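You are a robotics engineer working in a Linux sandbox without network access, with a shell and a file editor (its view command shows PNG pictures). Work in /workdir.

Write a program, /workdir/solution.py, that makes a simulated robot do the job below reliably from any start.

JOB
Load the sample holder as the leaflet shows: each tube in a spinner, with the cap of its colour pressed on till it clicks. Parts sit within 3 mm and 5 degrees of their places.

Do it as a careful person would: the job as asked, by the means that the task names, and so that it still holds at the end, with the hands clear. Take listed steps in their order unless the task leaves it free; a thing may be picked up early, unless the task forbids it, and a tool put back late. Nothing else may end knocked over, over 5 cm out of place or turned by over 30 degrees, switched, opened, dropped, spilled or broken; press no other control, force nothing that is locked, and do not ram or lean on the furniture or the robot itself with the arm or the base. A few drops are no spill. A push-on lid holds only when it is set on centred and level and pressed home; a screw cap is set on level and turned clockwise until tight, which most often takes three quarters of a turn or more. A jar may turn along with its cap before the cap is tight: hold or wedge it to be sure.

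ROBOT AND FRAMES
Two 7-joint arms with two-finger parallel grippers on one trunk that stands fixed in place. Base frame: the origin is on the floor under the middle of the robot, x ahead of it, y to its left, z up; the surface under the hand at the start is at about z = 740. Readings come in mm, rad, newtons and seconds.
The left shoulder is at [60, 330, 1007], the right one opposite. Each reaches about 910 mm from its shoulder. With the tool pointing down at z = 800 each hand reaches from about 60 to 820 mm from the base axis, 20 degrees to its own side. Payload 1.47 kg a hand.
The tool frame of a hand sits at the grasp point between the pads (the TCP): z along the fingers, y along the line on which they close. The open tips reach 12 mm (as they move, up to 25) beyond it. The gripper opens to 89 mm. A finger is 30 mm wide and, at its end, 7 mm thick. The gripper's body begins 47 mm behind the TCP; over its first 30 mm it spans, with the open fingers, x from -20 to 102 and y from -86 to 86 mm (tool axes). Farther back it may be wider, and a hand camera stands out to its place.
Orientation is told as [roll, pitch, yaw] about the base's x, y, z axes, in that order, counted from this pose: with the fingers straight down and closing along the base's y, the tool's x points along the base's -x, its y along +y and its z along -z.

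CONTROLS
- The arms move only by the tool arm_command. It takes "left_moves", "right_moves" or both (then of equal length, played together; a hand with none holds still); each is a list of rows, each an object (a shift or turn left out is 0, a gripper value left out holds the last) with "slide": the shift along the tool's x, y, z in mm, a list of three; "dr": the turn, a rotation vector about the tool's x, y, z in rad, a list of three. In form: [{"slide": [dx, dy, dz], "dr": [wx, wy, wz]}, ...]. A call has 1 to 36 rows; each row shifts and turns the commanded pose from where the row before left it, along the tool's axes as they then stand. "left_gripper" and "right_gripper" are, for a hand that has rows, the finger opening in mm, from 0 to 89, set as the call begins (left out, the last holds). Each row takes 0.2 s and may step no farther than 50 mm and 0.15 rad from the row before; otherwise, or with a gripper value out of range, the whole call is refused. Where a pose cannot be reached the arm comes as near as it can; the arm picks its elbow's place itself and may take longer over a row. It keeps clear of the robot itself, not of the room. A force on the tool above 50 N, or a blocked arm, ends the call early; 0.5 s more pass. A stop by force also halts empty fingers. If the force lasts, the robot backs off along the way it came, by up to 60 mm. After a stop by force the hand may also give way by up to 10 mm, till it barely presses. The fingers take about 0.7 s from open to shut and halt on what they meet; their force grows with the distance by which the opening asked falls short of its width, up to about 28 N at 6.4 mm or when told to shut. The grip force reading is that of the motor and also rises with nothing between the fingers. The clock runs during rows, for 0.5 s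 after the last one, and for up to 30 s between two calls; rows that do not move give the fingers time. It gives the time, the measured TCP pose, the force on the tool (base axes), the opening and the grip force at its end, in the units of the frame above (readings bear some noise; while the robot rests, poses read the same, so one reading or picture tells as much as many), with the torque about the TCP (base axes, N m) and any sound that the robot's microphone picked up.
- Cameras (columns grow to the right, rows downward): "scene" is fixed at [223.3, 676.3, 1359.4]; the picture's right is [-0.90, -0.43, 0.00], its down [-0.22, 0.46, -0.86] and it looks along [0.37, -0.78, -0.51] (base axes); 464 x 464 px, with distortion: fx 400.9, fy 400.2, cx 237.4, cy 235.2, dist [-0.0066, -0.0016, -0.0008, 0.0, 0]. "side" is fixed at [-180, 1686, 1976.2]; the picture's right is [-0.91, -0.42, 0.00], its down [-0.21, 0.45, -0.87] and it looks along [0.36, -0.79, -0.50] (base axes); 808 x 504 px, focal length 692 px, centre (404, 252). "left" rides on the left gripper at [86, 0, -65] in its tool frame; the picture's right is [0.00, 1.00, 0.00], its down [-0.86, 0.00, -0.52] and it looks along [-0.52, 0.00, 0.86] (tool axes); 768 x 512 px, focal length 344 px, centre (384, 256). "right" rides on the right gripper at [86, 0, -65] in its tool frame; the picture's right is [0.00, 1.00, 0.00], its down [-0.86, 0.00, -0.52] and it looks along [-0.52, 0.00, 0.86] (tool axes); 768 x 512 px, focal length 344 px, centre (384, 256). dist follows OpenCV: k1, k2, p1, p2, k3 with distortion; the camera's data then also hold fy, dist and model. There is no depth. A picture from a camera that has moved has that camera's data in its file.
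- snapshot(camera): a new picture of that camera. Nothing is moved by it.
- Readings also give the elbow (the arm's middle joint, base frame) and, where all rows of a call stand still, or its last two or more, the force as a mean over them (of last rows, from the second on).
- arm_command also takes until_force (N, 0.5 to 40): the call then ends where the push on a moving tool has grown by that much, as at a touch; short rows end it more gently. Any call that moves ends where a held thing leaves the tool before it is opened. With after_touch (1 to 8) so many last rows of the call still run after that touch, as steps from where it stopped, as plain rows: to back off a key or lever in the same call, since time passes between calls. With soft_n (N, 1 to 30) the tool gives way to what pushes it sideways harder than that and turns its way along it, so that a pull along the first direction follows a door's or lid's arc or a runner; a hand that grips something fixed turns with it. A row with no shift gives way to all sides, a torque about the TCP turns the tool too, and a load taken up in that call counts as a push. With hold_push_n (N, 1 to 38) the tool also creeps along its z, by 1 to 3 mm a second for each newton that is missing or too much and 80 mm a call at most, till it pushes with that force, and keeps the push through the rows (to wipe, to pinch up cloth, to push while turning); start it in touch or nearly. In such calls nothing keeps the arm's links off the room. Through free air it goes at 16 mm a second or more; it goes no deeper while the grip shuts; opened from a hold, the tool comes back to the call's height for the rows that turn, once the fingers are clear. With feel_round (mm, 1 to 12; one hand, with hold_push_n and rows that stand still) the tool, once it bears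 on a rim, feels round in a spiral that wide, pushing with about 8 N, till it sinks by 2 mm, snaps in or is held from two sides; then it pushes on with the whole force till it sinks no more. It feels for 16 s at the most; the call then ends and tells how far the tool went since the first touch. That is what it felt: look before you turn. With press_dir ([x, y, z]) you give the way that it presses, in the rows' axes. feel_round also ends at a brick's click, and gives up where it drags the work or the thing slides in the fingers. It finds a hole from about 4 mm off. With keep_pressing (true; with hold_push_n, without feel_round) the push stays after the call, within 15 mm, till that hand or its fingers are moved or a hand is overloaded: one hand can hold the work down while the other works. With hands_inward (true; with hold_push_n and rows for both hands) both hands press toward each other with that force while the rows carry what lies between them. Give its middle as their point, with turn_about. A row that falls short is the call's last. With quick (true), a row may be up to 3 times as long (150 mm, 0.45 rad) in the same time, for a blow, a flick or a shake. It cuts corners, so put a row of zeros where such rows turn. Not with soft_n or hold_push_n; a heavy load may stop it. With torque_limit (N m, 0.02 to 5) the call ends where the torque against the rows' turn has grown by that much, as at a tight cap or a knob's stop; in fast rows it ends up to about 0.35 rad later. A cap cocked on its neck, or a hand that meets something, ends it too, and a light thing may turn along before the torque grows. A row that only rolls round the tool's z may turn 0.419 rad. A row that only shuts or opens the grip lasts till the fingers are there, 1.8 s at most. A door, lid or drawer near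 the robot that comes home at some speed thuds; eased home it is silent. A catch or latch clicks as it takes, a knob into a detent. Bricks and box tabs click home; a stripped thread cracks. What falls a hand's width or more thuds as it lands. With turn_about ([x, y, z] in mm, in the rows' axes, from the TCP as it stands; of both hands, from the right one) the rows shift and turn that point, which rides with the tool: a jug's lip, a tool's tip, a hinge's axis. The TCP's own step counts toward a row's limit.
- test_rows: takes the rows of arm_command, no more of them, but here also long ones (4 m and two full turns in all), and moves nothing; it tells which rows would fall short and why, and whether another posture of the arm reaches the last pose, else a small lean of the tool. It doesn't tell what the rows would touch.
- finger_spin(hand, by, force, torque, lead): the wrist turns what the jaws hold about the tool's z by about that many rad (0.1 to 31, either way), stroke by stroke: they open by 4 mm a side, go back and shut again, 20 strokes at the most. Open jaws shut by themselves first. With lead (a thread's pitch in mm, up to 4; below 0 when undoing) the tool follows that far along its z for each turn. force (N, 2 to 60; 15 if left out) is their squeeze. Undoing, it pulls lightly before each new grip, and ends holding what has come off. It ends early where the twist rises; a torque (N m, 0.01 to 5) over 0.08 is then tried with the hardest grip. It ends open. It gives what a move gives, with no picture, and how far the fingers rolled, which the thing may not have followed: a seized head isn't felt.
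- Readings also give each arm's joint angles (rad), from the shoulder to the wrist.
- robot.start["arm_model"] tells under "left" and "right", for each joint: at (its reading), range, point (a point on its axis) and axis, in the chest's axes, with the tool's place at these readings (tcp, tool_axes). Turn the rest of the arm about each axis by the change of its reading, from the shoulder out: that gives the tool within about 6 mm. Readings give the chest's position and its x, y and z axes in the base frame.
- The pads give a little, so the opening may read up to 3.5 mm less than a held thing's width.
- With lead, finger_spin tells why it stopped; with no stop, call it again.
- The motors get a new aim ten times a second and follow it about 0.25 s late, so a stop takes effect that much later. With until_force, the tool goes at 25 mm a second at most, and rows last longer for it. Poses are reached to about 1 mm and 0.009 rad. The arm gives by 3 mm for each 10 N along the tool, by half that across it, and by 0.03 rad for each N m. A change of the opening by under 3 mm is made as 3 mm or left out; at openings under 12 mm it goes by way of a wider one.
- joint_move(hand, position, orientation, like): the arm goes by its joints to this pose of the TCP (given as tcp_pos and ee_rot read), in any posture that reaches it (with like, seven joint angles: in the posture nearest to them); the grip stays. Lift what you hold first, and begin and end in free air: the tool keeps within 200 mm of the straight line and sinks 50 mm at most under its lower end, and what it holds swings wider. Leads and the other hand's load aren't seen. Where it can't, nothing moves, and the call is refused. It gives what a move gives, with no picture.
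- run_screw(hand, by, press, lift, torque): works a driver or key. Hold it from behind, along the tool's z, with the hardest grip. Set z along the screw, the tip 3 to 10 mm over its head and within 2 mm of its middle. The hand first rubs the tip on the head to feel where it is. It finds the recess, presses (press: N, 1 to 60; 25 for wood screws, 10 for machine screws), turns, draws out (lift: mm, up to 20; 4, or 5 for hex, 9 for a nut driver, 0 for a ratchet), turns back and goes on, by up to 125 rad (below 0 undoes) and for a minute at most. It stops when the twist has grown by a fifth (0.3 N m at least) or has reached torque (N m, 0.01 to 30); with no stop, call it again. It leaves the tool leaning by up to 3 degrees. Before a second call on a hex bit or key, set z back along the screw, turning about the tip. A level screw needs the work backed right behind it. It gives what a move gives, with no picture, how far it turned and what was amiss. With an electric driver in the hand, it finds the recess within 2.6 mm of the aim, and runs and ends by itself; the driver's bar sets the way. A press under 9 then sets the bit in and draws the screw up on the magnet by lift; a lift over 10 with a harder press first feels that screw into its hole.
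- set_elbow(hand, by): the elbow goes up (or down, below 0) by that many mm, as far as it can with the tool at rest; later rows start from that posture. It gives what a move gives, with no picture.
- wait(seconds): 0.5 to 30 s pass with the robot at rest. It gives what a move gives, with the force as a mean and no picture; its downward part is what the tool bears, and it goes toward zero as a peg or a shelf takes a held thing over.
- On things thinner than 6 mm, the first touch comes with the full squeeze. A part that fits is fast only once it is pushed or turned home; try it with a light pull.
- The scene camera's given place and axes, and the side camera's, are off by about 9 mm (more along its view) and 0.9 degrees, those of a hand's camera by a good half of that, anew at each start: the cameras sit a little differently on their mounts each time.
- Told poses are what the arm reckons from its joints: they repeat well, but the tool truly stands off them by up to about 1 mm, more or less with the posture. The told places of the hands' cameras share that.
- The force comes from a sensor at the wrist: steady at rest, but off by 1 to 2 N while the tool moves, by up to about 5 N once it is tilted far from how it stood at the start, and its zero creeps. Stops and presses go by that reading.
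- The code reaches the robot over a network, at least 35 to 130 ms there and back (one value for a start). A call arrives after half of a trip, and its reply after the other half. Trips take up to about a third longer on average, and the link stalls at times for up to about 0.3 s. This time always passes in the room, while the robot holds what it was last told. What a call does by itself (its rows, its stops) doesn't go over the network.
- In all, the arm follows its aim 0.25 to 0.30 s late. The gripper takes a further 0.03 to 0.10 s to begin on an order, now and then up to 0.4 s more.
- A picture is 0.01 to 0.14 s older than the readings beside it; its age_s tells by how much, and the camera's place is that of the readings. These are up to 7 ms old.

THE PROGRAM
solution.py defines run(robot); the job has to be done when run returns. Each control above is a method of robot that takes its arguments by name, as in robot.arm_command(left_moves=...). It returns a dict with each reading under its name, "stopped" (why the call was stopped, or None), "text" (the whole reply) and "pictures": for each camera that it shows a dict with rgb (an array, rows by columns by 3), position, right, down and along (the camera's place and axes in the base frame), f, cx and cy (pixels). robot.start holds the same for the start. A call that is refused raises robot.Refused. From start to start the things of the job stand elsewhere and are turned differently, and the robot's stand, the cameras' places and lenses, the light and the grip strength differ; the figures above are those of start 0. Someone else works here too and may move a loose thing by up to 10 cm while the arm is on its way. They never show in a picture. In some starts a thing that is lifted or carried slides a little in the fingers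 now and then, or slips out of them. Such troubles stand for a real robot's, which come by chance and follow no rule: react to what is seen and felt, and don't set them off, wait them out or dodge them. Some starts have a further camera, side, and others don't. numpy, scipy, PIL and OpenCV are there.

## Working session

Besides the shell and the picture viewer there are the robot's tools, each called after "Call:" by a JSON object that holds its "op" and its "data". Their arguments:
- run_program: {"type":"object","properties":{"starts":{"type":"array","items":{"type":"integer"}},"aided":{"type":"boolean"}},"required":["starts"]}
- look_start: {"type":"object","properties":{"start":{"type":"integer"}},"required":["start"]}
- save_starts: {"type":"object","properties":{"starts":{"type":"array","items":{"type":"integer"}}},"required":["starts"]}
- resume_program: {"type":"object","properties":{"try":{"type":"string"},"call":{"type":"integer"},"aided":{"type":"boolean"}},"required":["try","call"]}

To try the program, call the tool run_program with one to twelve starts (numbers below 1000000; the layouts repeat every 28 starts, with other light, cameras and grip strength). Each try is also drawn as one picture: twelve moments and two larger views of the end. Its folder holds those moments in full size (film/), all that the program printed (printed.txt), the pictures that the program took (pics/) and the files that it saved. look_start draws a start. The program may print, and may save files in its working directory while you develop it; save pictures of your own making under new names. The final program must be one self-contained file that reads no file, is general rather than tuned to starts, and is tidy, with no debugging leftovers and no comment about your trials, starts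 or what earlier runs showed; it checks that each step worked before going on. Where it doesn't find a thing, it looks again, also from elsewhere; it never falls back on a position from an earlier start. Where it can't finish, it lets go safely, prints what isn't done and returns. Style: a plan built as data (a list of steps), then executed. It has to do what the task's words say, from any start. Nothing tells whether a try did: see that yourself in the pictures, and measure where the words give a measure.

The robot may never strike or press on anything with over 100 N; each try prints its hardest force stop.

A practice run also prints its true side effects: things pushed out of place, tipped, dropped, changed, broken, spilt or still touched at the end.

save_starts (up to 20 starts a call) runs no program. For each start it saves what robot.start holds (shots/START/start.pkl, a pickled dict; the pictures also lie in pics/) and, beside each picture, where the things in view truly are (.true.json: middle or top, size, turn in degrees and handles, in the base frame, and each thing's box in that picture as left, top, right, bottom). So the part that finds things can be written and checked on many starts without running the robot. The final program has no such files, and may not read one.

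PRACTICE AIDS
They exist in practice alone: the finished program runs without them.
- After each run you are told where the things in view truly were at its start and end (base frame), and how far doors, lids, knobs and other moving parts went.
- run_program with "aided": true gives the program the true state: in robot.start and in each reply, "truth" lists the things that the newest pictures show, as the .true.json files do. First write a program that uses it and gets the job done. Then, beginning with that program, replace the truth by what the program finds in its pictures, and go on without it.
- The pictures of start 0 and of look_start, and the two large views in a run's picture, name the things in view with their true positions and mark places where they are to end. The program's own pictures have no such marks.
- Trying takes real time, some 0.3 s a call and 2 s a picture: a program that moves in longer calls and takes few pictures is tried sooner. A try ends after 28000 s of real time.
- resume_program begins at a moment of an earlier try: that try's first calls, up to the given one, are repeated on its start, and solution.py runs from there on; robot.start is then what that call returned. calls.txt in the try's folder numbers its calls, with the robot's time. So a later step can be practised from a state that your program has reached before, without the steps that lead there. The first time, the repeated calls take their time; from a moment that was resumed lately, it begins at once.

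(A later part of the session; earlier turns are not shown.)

View /workdir/runs/039_start266/film.png

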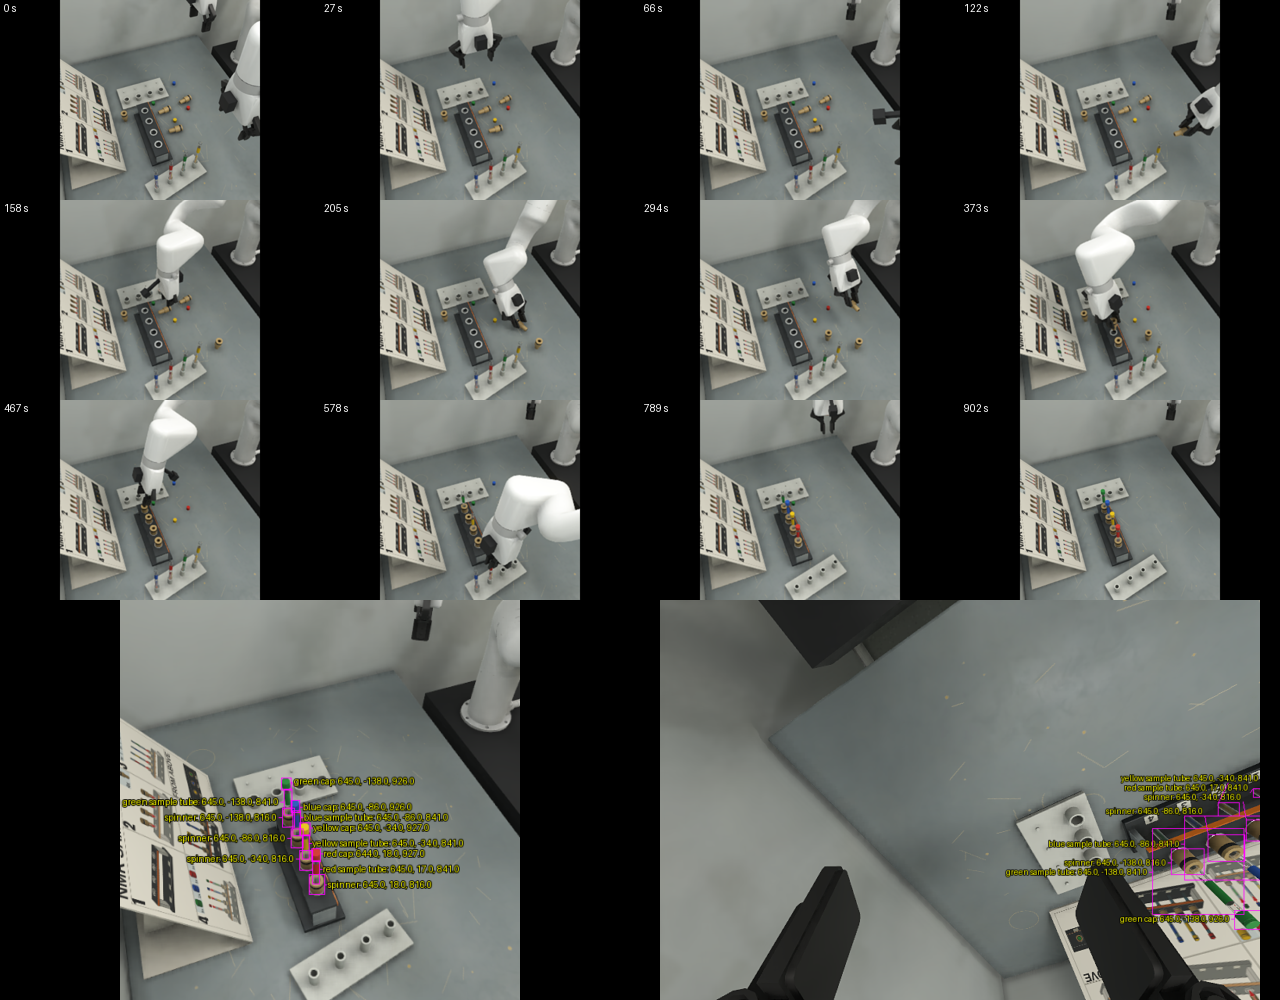

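```bash
cd /workdir && cat src/50_arms.py src/28_watch.py src/26_scene.py
```

```text
# Moving an arm

class Arm:
    """One arm with its gripper and its camera."""

    STRIDE = np.array([0.9, 0.9, 0.9, 0.9, 0.9, 0.9, 2.0])      # the most that one joint move turns each joint

    def __init__(self, robot, hand, planner):
        self.robot, self.hand, self.planner = robot, hand, planner
        self.mount, self.gains = np.zeros(6), np.ones(3)
        self.held = None            # the part between the fingers, in the tool frame
        self.origin = None          # the carry that would put it back
        self.way_out = None         # where the hand goes first when it has to leave
        self.snaps = 0
        self.note(robot.start)

    def note(self, reply):
        """Takes this arm's readings from a reply."""
        self.pos = np.array(reply[f"{self.hand}_tcp_pos"], float)
        self.rot = Rotation.from_euler("xyz", reply[f"{self.hand}_ee_rot"]).as_matrix() @ TOOL_DOWN
        self.posture = np.array(reply[f"{self.hand}_joint angles"], float)
        self.gap = reply[f"{self.hand}_finger_gap"]
        self.force = np.array(reply[f"{self.hand}_ft_force"], float)
        self.snaps += any(sound in str(reply.get("heard")) for sound in ("snap", "click"))

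    @property
    def carried(self):
        """The held part in the base frame."""
        return self.held.moved(self.pos, self.rot)

    def call(self, control, **arguments):
        """Runs a control and notices a lost part. Returns why the call was stopped, if it was."""
        try:
            reply = control(**arguments)
        except self.robot.Refused as refusal:
            raise Refusal(f"a move of the {self.hand} arm was refused: {refusal}") from refusal
        self.note(reply)
        if self.held and self.gap < 2 * BODIES[self.held.kind][0][0] - 4:
            lost, self.held = self.held, None
            raise Setback(f"the {lost} slipped out of the fingers")
        return reply["stopped"]

    def play(self, rows, **options):
        return self.call(self.robot.arm_command, **{f"{self.hand}_moves": rows}, **options)

    def rows(self, shift, step, rotvec=np.zeros(3)):
        """Rows for a straight, even shift and turn, both given in base axes."""
        count = int(np.clip(np.ceil(max(np.linalg.norm(shift) / step, np.linalg.norm(rotvec) / 0.1)), 1, 36))
        axes = [turn(rotvec * k / count) @ self.rot for k in range(count)]
        return [{"slide": (shift @ rot / count).tolist(), "dr": (rotvec @ rot / count).tolist()} for rot in axes]

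    def move(self, shift, rotvec=np.zeros(3)):
        """A straight move through free air."""
        if stopped := self.play(self.rows(shift, 20, rotvec)):
            raise Setback(stopped)

    def feel(self, shift, force, step=4.0):
        """A straight move that ends at a touch. Returns whether there was one."""
        return bool(self.play(self.rows(shift, step), until_force=force))

    def search_hole(self, force):
        """Presses down and circles until what is held sinks into its hole."""
        self.play(15 * [{}], hold_push_n=force, feel_round=3, press_dir=(-UP @ self.rot).tolist())

    def set_gap(self, gap):
        self.play(5 * [{}], **{f"{self.hand}_gripper": float(gap)})

    def swing(self, pos, rot, posture):
        """A move by the joints to the pose, in the given posture."""
        angles = Rotation.from_matrix(rot @ TOOL_DOWN).as_euler("xyz")
        if stopped := self.call(self.robot.joint_move, hand=self.hand, position=np.asarray(pos, float).tolist(),
                                orientation=angles.tolist(), like=posture.tolist()):
            raise Setback(stopped)

    def trace(self, posture):
        """Takes the tool by rows along the path on which the joints would move evenly to the posture."""
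        pos, rot, _, _ = self.planner.kinematics[self.hand].forward(np.linspace(self.posture, posture, 30))
        rows = [{"slide": (shift @ axes).tolist(), "dr": (rotvec @ axes).tolist()}
                for shift, rotvec, axes in zip(np.diff(pos, axis=0), turn_between(rot[:-1], rot[1:]), rot)]
        if stopped := self.play(rows):
            raise Setback(stopped)

    def travel(self, stop, scene):
        """Goes round what the scene holds to the pose that hovers over the stop."""
        if np.abs(stop.posture - self.posture).max() < 0.03:
            return
        solids = scene.solids() + self.planner.surroundings(scene, self.hand)
        route = partial(self.planner.route, self.hand, self.posture, stop.posture, hand_spheres(self.gap, self.held))
        corners = next(filter(None, (route(solids, berth) for berth in Planner.BERTHS)), None)
        if not corners:
            raise Setback(f"there is no clear path for the {self.hand} arm")
        postures = np.vstack([np.linspace(a, b, int(np.abs((b - a) / self.STRIDE).max()) + 2)[1:]
                              for a, b in itertools.pairwise(corners)])
        positions, rots, _, _ = self.planner.kinematics[self.hand].forward(postures)
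        positions[-1], rots[-1] = stop.pos + stop.lift, stop.rot
        for pos, rot, posture in zip(positions, rots, postures):
            try:
                self.swing(pos, rot, posture)
            except Refusal:
                self.trace(posture)
                self.move(pos - self.pos, turn_between(self.rot, rot))

    def steer(self, foot):
        """Brings the held part's foot to this point, making up for the play in the joints."""
        self.move(foot - self.carried.foot)
        for _ in range(3):
            error = foot - self.carried.foot
            if np.hypot(*error[:2]) < 0.35:
                break
            self.move(0.7 * error * [1, 1, 0])

    def let_go(self, gap):
        self.held = None
        self.set_gap(gap)
        self.back_out()

    def back_out(self):
        if self.way_out is not None:
            target, self.way_out = self.way_out, None
            self.move(target - self.pos)

    def look(self):
        """A picture of the hand's camera. Since it lags behind the readings, the arm first comes to rest."""
        self.call(self.robot.wait, seconds=0.5)
        shot = self.robot.snapshot(camera=self.hand)["pictures"][self.hand]
        picture = Picture(shot, self.hand, self.pos, self.rot, self.gap)
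        picture.correct(self.mount, self.gains)
        return picture


# Watching parts in the hand and in the holder

def pad_frame(part, picture):
    """Axes ahead, across the jaws and up, and the point at which the pads hold the part."""
    across = picture.tool[:, 1]
    ahead = unit(np.cross(across, UP))
    pads = picture.tcp + (finger_tip(picture.gap) - 12) * picture.tool[:, 2]
    return (np.column_stack([ahead, across, np.cross(ahead, across)]),
            part.at(np.clip((pads - part.foot) @ part.axis, 0, part.length)))


def gripped_part(part, picture, screens):
    """Fits a part that has just been gripped and still rests where it was."""
    axes, pivot = pad_frame(part, picture)
    centring = -((pivot - picture.tcp) @ axes[:, 1]) * axes[:, 1]
    swivel = 0.2 if abs(part.axis[2]) > 0.7 else 3
    skew = part.axis @ axes[:, 1]
    if part.tilt < 3 and part.kind != "tube":
        part = replace(part, axis=UP)
    elif abs(skew) < 0.5:
        part = part.moved(0, turn(skew * unit(np.cross(axes[:, 1], part.axis))), pivot)
    spread = [2, 0.15, 0.2, 0.2, 0.15, swivel]
    return fit_part(part.moved(centring), [picture], spread, screens, axes, pivot + centring, reach=3)


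def held_part(part, picture):
    """Fits a carried part, which may have slid or swung in the plane of the pads."""
    axes, pivot = pad_frame(part, picture)
    firm, match = fit_part(part, [picture], [0.2, 0.15, 0.2, 0.2, 0.1, 0.1], (), axes, pivot, reach=3)
    swings = (0,) if part.kind == "cap" else (0, -3, 3, -7, 7, -13, 13)     # a cap's outline does not tell its lean
    guesses = [part.moved(-slide * UP, turn(np.radians(swing) * axes[:, 1]), pivot)
               for slide in (0, 4, 8, 13) for swing in swings]
    spread = [1, 0.15, 3, 0.2, 2 if len(swings) > 1 else 0.1, 0.1]
    slid = max((fit_part(guess, [picture], spread, (), axes, pivot) for guess in guesses), key=lambda fit: fit[1])
    return slid if slid[1] > match + 0.1 else (firm, match)


def seated_part(scene, kind, slot, pictures):
    """The part in this slot, however far it has gone down and however it leans, or None."""
    home, screens = scene.home(kind, slot), scene.solids()
    pivot, spread = scene.holder.at([0, ROW[slot], RING_HEIGHT]), [0.7, 0.7, 4, 2, 2, 1]
    if kind == "cap":
        tube = scene.loaded["tube", slot]
        screens = scene.solids(without=[tube])
        home = replace(home, foot=tube.at(HOME_HEIGHT["cap"] - HOME_HEIGHT["tube"]), axis=tube.axis)
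        pivot, spread = home.middle, [1.5, 1.5, 4, 1, 1, 1]
    rises = np.arange(0, MOUTH_HEIGHT[kind] - HOME_HEIGHT[kind], 3)
    raised = max((home.moved(rise * UP) for rise in rises), key=lambda part: colour_share(part, pictures, screens))
    fits = [fit_part(guess, pictures, spread, screens, pivot=pivot) for guess in (home, raised)]
    part, match = max(fits, key=lambda fit: fit[1])
    return part if match > 0.25 and colour_share(part, pictures, screens) > 0.25 else None


def ring_middle(picture, holder, slot, screens):
    """The middle of this slot's ring as one close picture shows it."""
    for reach in (3.0, 1.5):
        points, normals, offsets, seen = ring_marks(picture, holder, reach)
        weights = (seen & picture.sees(points, screens)) * np.where(np.arange(len(points)) // 16 == slot, 2.0, 0.3)
        shift = robust_step(normals[:, :2], offsets, weights, 0.4, np.zeros(2), np.full(2, 1.5))
        holder = replace(holder, origin=holder.origin + np.append(shift, 0))
    return holder.at([0, ROW[slot], RING_HEIGHT])


def has_gone(part, picture, screens):
    """Whether the picture has a good view of the part's place and does not show it there."""
    votes, views = colour_votes(part.colour, part.core(), [picture], screens)
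    return views.mean() > 0.7 and votes.sum() < 0.1 * views.sum()


def read_parts(scene, pictures):
    """Fills the scene with the parts that sit in the holder and those that lie about."""
    scene.loaded, scene.loose = {}, []
    for slot, kind in itertools.product(SLOTS, KINDS):
        if kind == "spinner" or (KINDS[KINDS.index(kind) - 1], slot) in scene.loaded:
            if part := seated_part(scene, kind, slot, pictures):
                scene.loaded[kind, slot] = part
    for kind in ("tube", "spinner", "cap"):       # the taller ones first, since they hide the others
        for colour, count in Counter(scene.home(kind, slot).colour for slot in scene.empty_slots(kind)).items():
            find = find_tube if kind == "tube" else partial(find_resting, kind)
            scene.loose += find(colour, pictures, scene)[:count]


# The scene

@dataclass
class Scene:
    """What is known of the work place."""

    table: float
    holder: Fixture
    leaflet: Fixture = None
    board: Fixture = None
    rack: Fixture = None
    wall: float = None
    order: tuple = None
    loose: list = field(default_factory=list)
    loaded: dict = field(default_factory=dict)      # (kind, slot) -> part

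    def platforms(self):
        """The low plates on which a part may stand."""
        plates = ((self.holder, (40, 120)), (self.board, BOARD_HALF), (self.rack, RACK_HALF))
        return [plate.box([-x, -y, 0], [x, y, PLATE_HEIGHT]) for plate, (x, y) in plates if plate]

    def sheet(self):
        """The leaning leaflet and the space behind it."""
        leaning = Fixture(self.leaflet.origin, self.leaflet.axes @ turn([0, LEAFLET_LEAN, 0]))
        return leaning.box([0, -LEAFLET_WIDTH / 2, 0], [150, LEAFLET_WIDTH / 2, LEAFLET_LENGTH])

    def fixtures(self):
        """The holder, the plates with their sockets and pegs, and the leaflet."""
        holder = self.holder
        solids = self.platforms() + [holder.box([-25, -115, 65], [23, 115, RING_HEIGHT - 1])]
        solids += [holder.box([-20, y - 5, 0], [20, y + 5, 66]) for y in (-110, 110)]
        if self.board:
            solids += [self.board.post(SOCKET_OFFSET, y, 13, 34) for y in ROW]
            solids += [self.board.post(-SOCKET_OFFSET, y, 3, 17) for y in ROW]
        if self.rack:
            solids += [self.rack.post(0, y, 8.5, 52) for y in ROW]
        return solids + [self.sheet()] if self.leaflet else solids

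    def solids(self, without=()):
        """The fixtures and the parts."""
        parts = list(self.loaded.values()) + self.loose
        return self.fixtures() + [solid for part in parts if part not in without for solid in part.solids()]

    def floors(self):
        """Grids of the points on which a loose part may rest: the table with its plates, and the holder's top."""
        low = table_grid(self.table, 2, (230, -560), (930, NEXT_STATION))
        for plate in self.platforms():
            low[..., 2][plate.distance(low + UP) < 0] = self.table + PLATE_HEIGHT
        return low, self.holder.at(table_grid(RING_HEIGHT - 1, 2, (-30, -120), (30, 120)))

    def empty_slots(self, kind):
        return [slot for slot in SLOTS if (kind, slot) not in self.loaded]

    def slot_for(self, part):
        return self.empty_slots("spinner")[0] if part.kind == "spinner" else self.order.index(part.colour)

    def home(self, kind, slot):
        """The part as it should sit in the end."""
        colour = "tan" if kind == "spinner" else self.order[slot]
        return Part(kind, colour, self.holder.at([0, ROW[slot], HOME_HEIGHT[kind]]), UP)
```

```bash
cd /workdir && for d in runs/025_* runs/034_start{21,12,25}; do echo "$d snaps=$(grep -c -E '! .*(snap|click)' $d/log.txt) thuds=$(grep -c thud $d/log.txt) $(tail -2 $d/printed.txt | head -1 | cut -c1-50)"; done; grep -B3 -A3 -E '! .*(snap|click)' runs/034_start25/log.txt | cut -c1-170 | head -40; diff <(cat tmp/src_034/*.py) solution.py && echo identical; head -1909 runs/034_start25/solution.py | cmp - solution.py && echo "logged run had the same code"
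```

```text
runs/025_start115 snaps=4 thuds=0 521 done: the holder is loaded
runs/025_start224 snaps=4 thuds=0 495 done: the holder is loaded
runs/025_start235 snaps=4 thuds=0 468 done: the holder is loaded
runs/025_start236 snaps=4 thuds=0 470 done: the holder is loaded
runs/025_start237 snaps=4 thuds=0 465 done: the holder is loaded
runs/025_start238 snaps=4 thuds=0 563 done: the holder is loaded
runs/025_start59 snaps=4 thuds=0 639 done: the holder is loaded
runs/034_start21 snaps=4 thuds=3 1263 done: the holder is loaded
runs/034_start12 snaps=4 thuds=3 1596 done: the holder is loaded
runs/034_start25 snaps=4 thuds=3 1149 done: the holder is loaded
 725   held [-0.01 -0.04 -0.05] dt0.0 t0.0 m0.67 
 725   aim 0 [-0.33  0.49  0.  ]
 730   feel 13 4.0N False foot z 2.9 F [ 0.9 -0.5  0.2] gap 14.8
 731    ! arm_command snap stopped in row 13 (left hand): the force on the tool changed by as much as was asked; the commanded pose now lies on the row's line, as far alo
 731   feel 32 16N True foot z -0.6 F [-0.2 -0.6 -0.1] gap 14.8
 740   seated [0.16 0.3  0.35] t0.3 
 740 TAKE yellow cap [719. -86. 748.] t0 r 0.7 w15 y90 p-15 -> y60 p-15
--
1012   held [0.07 0.09 0.11] dt0.0 t0.5 m0.57 
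1012   aim 3 [0.54 0.7  0.  ]
1015   feel 13 4.0N False foot z 2.2 F [ 0.4  0.2 -0.6] gap 14.8
1016    ! arm_command snap stopped in row 12 (right hand): the force on the tool changed by as much as was asked; the commanded pose now lies on the row's line, as far al
1016   feel 32 16N True foot z 0.7 F [0.2 0.2 0. ] gap 14.8
1025   seated [0.64 0.16 0.87] t0.4 
1025 TAKE blue cap [751.  12. 748.] t1 l 2.9 w15 y-90 p-35 -> y-105 p-36
--
1044   held [-0.06  0.04 -0.1 ] dt0.0 t0.8 m0.87 
1044   aim 2 [-0.13  0.67  0.  ]
1050   feel 12 4.0N False foot z 2.7 F [ 0.9 -0.6  0.8] gap 14.8
1051    ! arm_command snap stopped in row 14 (left hand): the force on the tool changed by as much as was asked; the commanded pose now lies on the row's line, as far alo
1051   feel 32 16N True foot z -0.3 F [ 0.6 -0.7  1.7] gap 14.8
1059   seated [0.25 0.14 0.96] t0.2 
1059 TAKE yellow cap [720. -86. 748.] t0 r 3.2 w15 y75 p-35 -> y75 p-35
--
1078   held [ 0.08 -0.01  0.08] dt0.0 t0.3 m0.53 
1078   aim 1 [0.88 0.4  0.01]
1083   feel 14 4.0N False foot z 3.3 F [ 0.3  0.5 -1. ] gap 14.8
1084    ! arm_command snap stopped in row 15 (right hand): the force on the tool changed by as much as was asked; the commanded pose now lies on the row's line, as far al
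1084   feel 32 16N True foot z 0.5 F [-0.1  0.4 -0.1] gap 14.8
1093   seated [ 0.87 -0.66  1.36] t0.4 
1149 SURVEY loaded s0:0.7 t0:0.2 c0:0.6 s1:0.5 t1:0.4 c1:0.5 s2:0.6 t2:0.6 c2:1.3 s3:0.8 t3:0.8 c3:0.5 loose []
identical
logged run had the same code
```

```bash
cd /workdir && cat src/40_plan.py | head -420
```

```text
# Choosing grips and paths

BATCH = 100     # poses that are tested against the solids at a time


def side_of(hand):
    return 1 if hand == "left" else -1


def carried_spheres(held):
    """Spheres that fill a part."""
    rows = []
    for radius, low, high in BODIES[held.kind]:
        heights = np.linspace(low + 0.8 * radius, high - 0.8 * radius, int((high - low) / radius) + 1)
        rows += [(*held.at(height), radius) for height in heights]
    return np.array(rows)


def hand_spheres(gap, held=None):
    """Fingers, palm with some room to spare, and the held part, in the tool frame."""
    return np.vstack([finger_spheres(gap), PALM_SPHERES + [0, 0, 0, 5]] + ([carried_spheres(held)] if held else []))


def placed(spheres, pos, rot):
    """Centres [pose, sphere] and radii of tool-frame spheres at the poses."""
    return pos[:, None] + spheres[:, :3] @ np.swapaxes(rot, 1, 2), spheres[:, 3]


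def arm_spheres(kinematics, postures):
    """Centres [posture, sphere] and radii that fill the arm from the shoulder to the wrist."""
    _, tool, points, axes = kinematics.forward(postures)
    outward = np.sign(kinematics.shoulder[1])
    elbow, wrist = points[:, 3], points[:, 5]
    bulge = elbow + 85 * outward * axes[:, 3]
    centres = [(points[:, 1] + elbow) / 2, elbow, bulge, 0.7 * bulge + 0.3 * wrist, 0.35 * bulge + 0.65 * wrist,
               wrist + 35 * axes[:, 5], wrist - 35 * axes[:, 5], points[:, 6] - 60 * tool[:, :, 2],
               points[:, 6] - 110 * tool[:, :, 2]]
    return np.stack(centres, 1), np.array([65, 62, 58, 60, 60, 62, 62, 58, 58.0])


def clearances(centres, radii, solids, far=25.0):
    """Room [pose, solid] between the spheres and each solid, counted up to far."""
    room = np.full((len(centres), len(solids)), far)
    middles = np.array([solid.centre for solid in solids])[:, None]
    sizes = np.array([np.abs(solid.axes) @ solid.half for solid in solids])[:, None] + radii[:, None] + far
    for first in range(0, len(centres), BATCH):
        batch = centres[first:first + BATCH]
        close = ((batch.min(0) < middles + sizes) & (batch.max(0) > middles - sizes)).all(2)
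        for column in np.flatnonzero(close.any(1)):
            distances = solids[column].distance(batch[:, close[column]]) - radii[close[column]]
            room[first:first + BATCH, column] = distances.min(1, initial=far)
    return room


def crowding(room):
    """The cost of coming that close to things; infinite for a collision."""
    cost = (np.maximum(0, 9 - room) / 6) ** 2 + 3 * np.maximum(0, 1.5 - room)
    return np.where(room.min(-1) > -1, cost.sum(-1), np.inf)


def aligned(part, pos, rot):
    """The part as seen from the tool frame."""
    return replace(part, foot=(part.foot - pos) @ rot, axis=part.axis @ rot)


@dataclass
class Stop:
    """A tool pose at which the fingers shut or open, and the hovering pose from which it is reached."""

    pos: np.ndarray
    rot: np.ndarray
    lift: np.ndarray
    posture: np.ndarray


@dataclass
class Carry:
    """One hand's way of taking a part and leaving it as result."""

    cost: float
    hand: str
    width: float
    pick: Stop
    place: Stop
    result: Part


@dataclass
class Push:
    """One hand's way of setting its shut fingers down beside a part and moving them by shift."""

    cost: float
    hand: str
    start: Stop
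    shift: np.ndarray


class Planner:
    """Chooses grips and paths that keep hand, arm and held part clear of what the scene holds."""

    PLAY = 8.0                  # by which the fingers open wider than the part
    YAWS = np.arange(-180, 180, 15)
    PITCHES = (-45, -35, -25, -15, 0, 15, 25, 35, 45, 55)
    OFFSETS = (0, -5, 5, -9, 9)     # of the part from the middle of the pads
    RISES = (0, 4, 7, 8.5)      # a shallow grip with the pads' corners gets a part out of a nook
    LOADING_PITCHES = (-46, 1)  # at which the hand's camera sees past the held part
    FOOT_IN_VIEW = -39          # below this pitch the camera does not see how a held tube has swung
    CAP_TURN = 70               # a cap that is turned this far tips over by itself
    PAD_HEIGHT = {"spinner": 31.0, "tube": 155.0, "cap": 2.0}
    GRIP_POINT = {"spinner": 41.0, "tube": 164.0, "cap": 7.5}
    HOVER = 60.0
    PUSH_LENGTHS = (20, 30, 45, 65)
    PUSHING_PITCHES = (*PITCHES, 65)    # the steepest reaches under the holder's top
    SHUT_TIPS = (15, 7, 0)      # half the size of the shut fingers' end along the tool's axes
    BERTHS = (22.0, 12.0, 5.0)  # the narrower ones serve where a path must be found

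    def __init__(self, start):
        self.kinematics = {hand: Kinematics(start, hand) for hand in HANDS}
        self.tried = []         # the picks so far; a part that is still there is better taken another way
        self.parked = {}
        for hand, kinematics in self.kinematics.items():
            pos, rot = np.array([300, 330 * side_of(hand), TABLE_HEIGHT + 320]), tool_axes(30 * side_of(hand), 0)
            self.parked[hand] = Stop(pos, rot, np.zeros(3), kinematics.tucked(pos, rot))

    def surroundings(self, scene, hand):
        """Table, right wall, trunk, the neighbouring station and the other arm where it waits."""
        room = Fixture(scene.table * UP, np.eye(3))
        other = HANDS[1 - HANDS.index(hand)]
        waiting = self.parked[other]
        centres, radii = arm_spheres(self.kinematics[other], waiting.posture)
        return [room.box([150, -2000, -500], [2000, 2000, 0]),
                room.box([-900, scene.wall - 500, -900], [2000, scene.wall, 2000]),
                room.box([-300, -170, -900], [130, 170, 2000]),
                room.box([450, NEXT_STATION, 0], [2000, 2000, 130]),
                room.box([800, NEXT_STATION, 0], [2000, 2000, 300]),
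                Solid(waiting.pos + 100 * UP, np.eye(3), np.full(3, 130.0), True),
                *(Solid(centre, np.eye(3), np.full(3, size + 20), True) for centre, size in zip(centres[0], radii))]

    def grips(self, part, firm):
        """Tool poses around the part with their cost, for each width; a firm grip is one that can load it."""
        rises = (0,) if firm else self.RISES
        if abs(part.axis[2]) > 0.9:
            low = part.foot[2] + self.PAD_HEIGHT[part.kind] if part.axis[2] > 0 else part.at(part.length)[2] + 2
            ways = [(2 * part.radius, self.YAWS, part.at(self.GRIP_POINT[part.kind]), low, 0.0)]
        else:
            heading = np.degrees(np.arctan2(part.axis[1], part.axis[0]))
            point = part.at(self.GRIP_POINT[part.kind])
            low = point[2] - min(part.radius - 1.5, 8)
            ways = [(2 * part.radius, heading + np.array([0, 180]), point, low, 0.0)]
            if part.kind == "spinner":      # only one end of it may stick out from under something
                ways += [(2 * part.radius, heading + np.array([0, 180]), part.at(end), low, 3.0) for end in (24, 56)]
            if part.kind != "tube":
                ways.append((part.length, heading + np.array([90, 270]), part.middle, low, 2.0))
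            elif not firm:
                ways = [(2 * part.radius, heading + np.array([0, 180]), point, point[2] - 3.5, 0.0)
                        for point in part.at(np.array([55.0, 90.0, 130.0]))]
        for width, yaws, point, low, cost in ways:
            yaw, pitch, offset, rise = np.array(list(itertools.product(yaws, self.PITCHES, self.OFFSETS, rises))).T
            rot, tip = tool_axes(yaw, pitch), finger_tip(width)
            pos = point - (rot @ np.stack([offset, 0 * offset, 0 * offset + tip - 15], -1)[..., None])[..., 0]
            pos[:, 2] = low + rise - tip * rot[:, 2, 2] + 15 * np.abs(rot[:, 2, 0])
            bite = self.bite(part, pos, rot, tip)
            keep = bite >= 4
            cost = (cost + np.abs(offset) / 9 + rise / 8 + np.abs(pitch + 12) / 50
                    + np.maximum(0, min(18, 0.7 * part.length) - bite) / 4)
            yield width, pos[keep], rot[keep], cost[keep]

    @staticmethod
    def bite(part, pos, rot, tip):
        """Over what length the pads bear on the part's thickest section."""
        line = (part.at(np.arange(BODIES[part.kind][-1][1] + 0.5, part.length)) - pos[:, None]) @ rot
        return ((np.abs(line[..., 0]) < 15) & (line[..., 2] < tip) & (line[..., 2] > tip - 40)).sum(1)

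    def hand_cost(self, pos, rot, lift, gap, solids):
        """The cost of moving the open hand in a straight line between each pose and its hovering pose."""
        spheres = hand_spheres(gap)
        room = clearances(*placed(spheres, pos, rot), solids)
        for share in (1, 0.2, 0.45, 0.7):
            free = room.min(1) > -1
            raised = placed(spheres, (pos + share * lift)[free], rot[free])
            room[free] = np.minimum(room[free], clearances(*raised, solids))
        return crowding(room)

    def arm_cost(self, hand, pos, rot, lift, solids):
        """The cost of the best posture for each hovering pose from which the arm gets down to the pose."""
        kinematics = self.kinematics[hand]
        upper, usable = kinematics.solve(pos + lift, rot)
        poses = np.nonzero(usable)[0]
        lower, reached = kinematics.follow(upper[usable], pos[poses], rot[poses])
        ends = (upper[usable], lower)
        room = np.minimum(*(clearances(*arm_spheres(kinematics, postures), solids) for postures in ends))
        effort = np.maximum(*map(kinematics.strain, ends)) + 0.3 * crowding(room)
        cost = np.full(usable.shape, np.inf)
        cost[usable] = np.where(reached & kinematics.usable(lower) & (room.min(1) > 0), effort, np.inf)
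        return cost.min(1), upper[np.arange(len(pos)), cost.argmin(1)]

    def stops(self, hand, width, pos, rot, lift, cost, scene, solids):
        """The reachable ones of these poses with their whole cost, the cheapest first."""
        around, keep = self.surroundings(scene, hand), np.isfinite(cost)
        keep[keep] = np.isfinite(self.hand_cost(pos[keep], rot[keep], lift[keep], width + self.PLAY, around))
        if not keep.any():
            return []
        pos, rot, lift = pos[keep], rot[keep], lift[keep]
        strain, postures = self.arm_cost(hand, pos, rot, lift, solids + around)
        cost = cost[keep] + strain
        return [(cost[i], Stop(pos[i], rot[i], lift[i], postures[i])) for i in np.argsort(cost) if np.isfinite(cost[i])]

    def picks(self, part, scene, solids, firm=True):
        """For each hand and width, the ways to take the part and lift it out from between its neighbours."""
        spheres = carried_spheres(part)
        resting = clearances(spheres[None, :, :3], spheres[:, 3], solids)
        for width, pos, rot, cost in self.grips(part, firm):
            exits = [(np.tile(UP, (len(pos), 1)), 0)]       # directions, with their cost
            if resting.min() > -4 and part.kind != "tube":
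                exits.append((0.3 * UP - rot[:, :, 2], 0.2))
                if part.kind == "spinner" and part.tilt > 60:
                    exits += [(UP + ahead * np.cross(rot[:, :, 1], UP), 3) for ahead in (-3, -0.8, 0.8, 3)]
            lift = self.HOVER * unit(np.vstack([way for way, _ in exits]))
            cost = np.concatenate([cost + extra for _, extra in exits])
            pos, rot = np.vstack(len(exits) * [pos]), np.vstack(len(exits) * [rot])
            for share in (0.1, 0.3, 0.6, 1):
                room = clearances(spheres[:, :3] + share * lift[:, None], spheres[:, 3], solids)
                cost = cost + np.maximum(0, np.minimum(resting, 3) - room).sum(1) / 2
            for pick in self.tried:
                turned = np.linalg.norm(turn_between(pick.rot, rot), axis=1)
                cost = cost + 4 * np.maximum(0, 1 - turned - np.linalg.norm(pos - pick.pos, axis=1) / 30)
            cost = cost + self.hand_cost(pos, rot, lift, width + self.PLAY, solids)
            pitch = np.round(pitch_of(rot))
            rank = np.zeros(len(cost))
            for value in np.unique(pitch):
                rank[pitch == value] = cost[pitch == value].argsort().argsort()
            cost[rank > 70] = np.inf
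            for hand in HANDS:
                yield hand, width, self.stops(hand, width, pos, rot, lift, cost, scene, solids)

    def places(self, hand, width, part, pick, result, lift, scene, solids):
        """The ways to leave the part, gripped as in pick, as result turned to any heading, with their cost."""
        spins = level_frame(np.radians(self.YAWS)[:, None])
        across = pick.rot[:, 1]
        tipping = turn(np.arctan2(np.cross(part.axis, result.axis) @ across, part.axis @ result.axis) * across)
        rot = spins @ tipping @ pick.rot
        pos = result.middle + spins @ tipping @ (pick.pos - part.middle)
        lift = np.tile(lift * UP, (len(pos), 1))
        cost = self.hand_cost(pos, rot, lift, width + self.PLAY, solids)
        if abs(result.axis[2]) < 0.7:
            cost += 2 * np.abs((spins @ result.axis)[:, 0] - 0.3)      # lying crosswise, it is easy to turn
            spheres = carried_spheres(result.moved(-result.middle))
            cost += crowding(clearances(*placed(spheres, result.middle[None], spins), solids) - 15)
        stops = self.stops(hand, width, pos, rot, lift, cost, scene, solids)
        return sorted(((cost + 0.2 * np.linalg.norm(stop.posture - pick.posture), stop) for cost, stop in stops),
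                      key=lambda entry: entry[0])

    def is_passable(self, part, carry, scene, solids):
        """Whether there is a path to the part, and on with it to its place."""
        hand, pick = carry.hand, carry.pick
        solids = solids + self.surroundings(scene, hand)
        legs = ((self.parked[hand], pick, hand_spheres(carry.width + self.PLAY)),
                (pick, carry.place, hand_spheres(carry.width, aligned(part, pick.pos, pick.rot))))
        return all(self.route(hand, start.posture, goal.posture, spheres, solids) for start, goal, spheres in legs)

    def best_carry(self, part, scene, solids, outcomes, firm=True):
        """The cheapest carry; outcomes(hand, pick) lists what a pick can lead to, as (cost, result, lift)."""
        options = [(cost + extra, hand, width, pick, result, lift)
                   for hand, width, picks in self.picks(part, scene, solids, firm)
                   for cost, pick in picks for extra, result, lift in outcomes(hand, pick)]
        best, tried = None, Counter()
        for cost, hand, width, pick, result, lift in sorted(options, key=lambda option: option[0]):
            if best and cost >= best.cost:
                break
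            sort = (hand, width, round(pitch_of(pick.rot)), round(result.tilt / 10), *np.round(result.middle[:2]))
            tried[sort] += 1
            if tried[sort] > 2:
                continue
            for more, place in self.places(hand, width, part, pick, result, lift, scene, solids)[:2]:
                left = aligned(part, pick.pos, pick.rot).moved(place.pos, place.rot)
                carry = Carry(cost + more, hand, width, pick, place, left)
                if (not best or carry.cost < best.cost) and self.is_passable(part, carry, scene, solids):
                    best = carry
        return best

    def loading(self, part, home, scene, solids):
        """How to bring the part straight to its home, or None."""
        lift = max(MOUTH_HEIGHT[part.kind] - HOME_HEIGHT[part.kind] + LOOK_HEIGHT, 45)
        lowest, highest = self.LOADING_PITCHES

        def outcomes(_hand, pick):
            ahead, across, along = part.axis @ pick.rot
            pitch = np.degrees(np.arctan2(ahead, -along))
            blind = part.kind == "tube" and pitch < self.FOOT_IN_VIEW
            suits = abs(across) < 0.15 and lowest < pitch < highest and not (blind and part.tilt > 20)
            return [(3.0 * blind, home, lift)] if suits else []

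        return self.best_carry(part, scene, solids, outcomes) if part.tilt < 20 or part.kind == "tube" else None

    def regrip(self, part, scene, solids):
        """How to grip a part that stays in its slot, or None."""
        carries = [Carry(cost, hand, width, pick, pick, part) for hand, width, picks in self.picks(part, scene, solids)
                   for cost, pick in picks if pick.lift[2] > self.HOVER - 1]
        return min(carries, key=lambda carry: carry.cost, default=None)

    def free_spot(self, hand, scene):
        """Where there is most room on the table in front of this hand."""
        grid = table_grid(scene.table, 15, (400, -300), (560, 300)).reshape(-1, 3)
        room = clearances(grid[:, None] + 10 * UP, np.zeros(1), scene.solids(), far=90).min(1)
        return grid[np.argmax(room - 0.2 * np.linalg.norm(grid[:, :2] - [440, 70 * side_of(hand)], axis=1))]

    def staging(self, part, scene):
        """How to set the part down on the free table, nearer to upright if that can be done, or None."""
        if part.kind == "tube" and part.tilt < 60:
            return None
        spots = {hand: self.free_spot(hand, scene) for hand in HANDS}

        def outcomes(hand, pick):
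            across = pick.rot[:, 1]
            swing = np.radians(self.CAP_TURN if part.kind == "cap" else 90)
            options = []
            for angle in (0,) if part.kind == "tube" else (0, -swing, swing):
                tipping = turn(angle * across)
                axis, rot = tipping @ part.axis, tipping @ pick.rot
                if angle and (axis[2] < part.axis[2] + 0.4 or abs(pitch_of(rot)) > 62):
                    continue
                result = replace(part, foot=spots[hand] - part.length / 2 * axis, axis=axis)
                foot = min(solid.centre[2] - solid.half[2] * abs(axis[2]) - solid.half[0] * np.hypot(*axis[:2])
                           for solid in result.solids())
                pad = (result.middle + tipping @ (pick.pos - part.middle) + 25 * rot[:, 2])[2] - 15 * abs(rot[2, 0])
                fall = max(0, foot - pad + 1.5)
                if fall < 9:
                    idle = 6 * (part.tilt > 20 and not angle)
                    options.append((idle + fall / 3, result.moved((scene.table - foot + fall) * UP), self.HOVER))
            return options

        return self.best_carry(part, scene, scene.solids(without=[part]), outcomes, firm=False)

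    def pushing(self, part, scene):
        """How to push a part that cannot be gripped toward more room, or None."""
        if part.kind == "tube" and part.tilt < 60:
            return None
        solids, spheres, pushes = scene.solids(without=[part]), carried_spheres(part), []
        centres, radii = spheres[:, :3], spheres[:, 3]
        rot = tool_axes(*np.transpose(list(itertools.product(self.YAWS, self.PUSHING_PITCHES))))
        lift, tip = -self.HOVER * rot[:, :, 2], finger_tip(0) * rot[:, :, 2]
        for way, length in itertools.product(level_frame(np.radians(self.YAWS)[:, None])[..., 0], self.PUSH_LENGTHS):
            room = clearances(centres + np.linspace(0, length, 6)[:, None, None] * way, radii, solids)
            gain = (room[-1] - room[0]).sum()
            if gain < 5 or (room < np.minimum(room[0], 0) - 2).any():
                continue
            behind = (radii - (centres - part.middle) @ way).max() + np.abs(way @ rot) @ self.SHUT_TIPS + self.PLAY / 2
            pos = part.middle - behind[:, None] * way - tip
            pos[:, 2] = (centres[:, 2] - radii).min() + np.abs(UP @ rot) @ self.SHUT_TIPS + self.PLAY / 2 - tip[:, 2]
            shift = np.tile((length + self.PLAY / 2) * way, (len(pos), 1))
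            cost = self.hand_cost(pos, rot, lift, 0, scene.solids()) + self.hand_cost(pos, rot, shift, 0, solids)
            pushes += [Push(total - gain / 5, hand, start, shift[0]) for hand in HANDS
                       for total, start in self.stops(hand, 0, pos, rot, lift, cost, scene, solids)[:1]]
        return min(pushes, key=lambda push: push.cost, default=None)

    def route(self, hand, start, goal, spheres, solids, berth=BERTHS[0]):
        """Postures from start to goal between which the joints can move evenly without touching anything, or None.

        The hand gives things this berth, less near the two ends of the way.
        """
        kinematics = self.kinematics[hand]

        def room_at(postures):
            pos, rot, _, _ = kinematics.forward(postures)
            return pos, np.minimum(clearances(*placed(spheres, pos, rot), solids).min(1),
                                   clearances(*arm_spheres(kinematics, postures), solids).min(1) + 25)

        def are_clear(postures):
            pos, room = room_at(postures)
            needed = (end_room - 3 + berth * np.linalg.norm(pos[:, None] - end_pos, axis=2) / 150).min(1)
            return room > np.minimum(needed, berth)

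        def is_free(a, b):
            count = int(np.abs((b - a) * [1, 1, 1, 1, 0.5, 0.5, 0.25]).max() / 0.02) + 3
            return are_clear(np.linspace(a, b, count)).all()

        end_pos, end_room = room_at(np.array([start, goal]))
        if is_free(start, goal):
            return [start, goal]
        detours = np.vstack([self.detours(hand, start), self.detours(hand, goal)])
        nodes = np.vstack([start, goal, detours[are_clear(detours)]])
        excess = np.maximum(0, kinematics.forward(nodes)[0][:, 2] - end_pos[:, 2].max())
        queue, done = [(0.0, 0.0, [0])], set()
        while queue:
            _, cost, path = heapq.heappop(queue)
            if path[-1] in done or (len(path) > 1 and not is_free(nodes[path[-2]], nodes[path[-1]])):
                continue
            if path[-1] == 1:
                return list(nodes[path])
            done.add(path[-1])
            for index in set(range(len(nodes))) - done:
                so_far = cost + np.linalg.norm(nodes[index] - nodes[path[-1]]) + 0.15 + excess[index] / 300
                heapq.heappush(queue, (so_far + np.linalg.norm(goal - nodes[index]), so_far, path + [index]))
        return None

    def detours(self, hand, posture):
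        """Postures in which the tool is raised and drawn back, or leans outward to get higher at full reach."""
        kinematics = self.kinematics[hand]
        (pos,), (rot,), _, _ = kinematics.forward(posture)
        back = unit(np.append(np.array([330, 200 * side_of(hand)]) - pos[:2], 0))
        ways = [(up, pull, 0) for up in (0, 30, 70, 120, 190) for pull in (0, 20, 70, 170)][1:]
        ways += [(up, 0, lean) for up in (70, 120, 190) for lean in (0.15, 0.35)]
        up, pull, lean = np.array(ways).T[..., None]
        postures, reached = kinematics.follow(np.tile(posture, (len(ways), 1)), pos + up * UP + pull * back,
                                              turn(lean * np.cross(UP, back)) @ rot, keep_twist=True, rounds=14)
        return postures[reached & kinematics.usable(postures, spare=0.03)]
```

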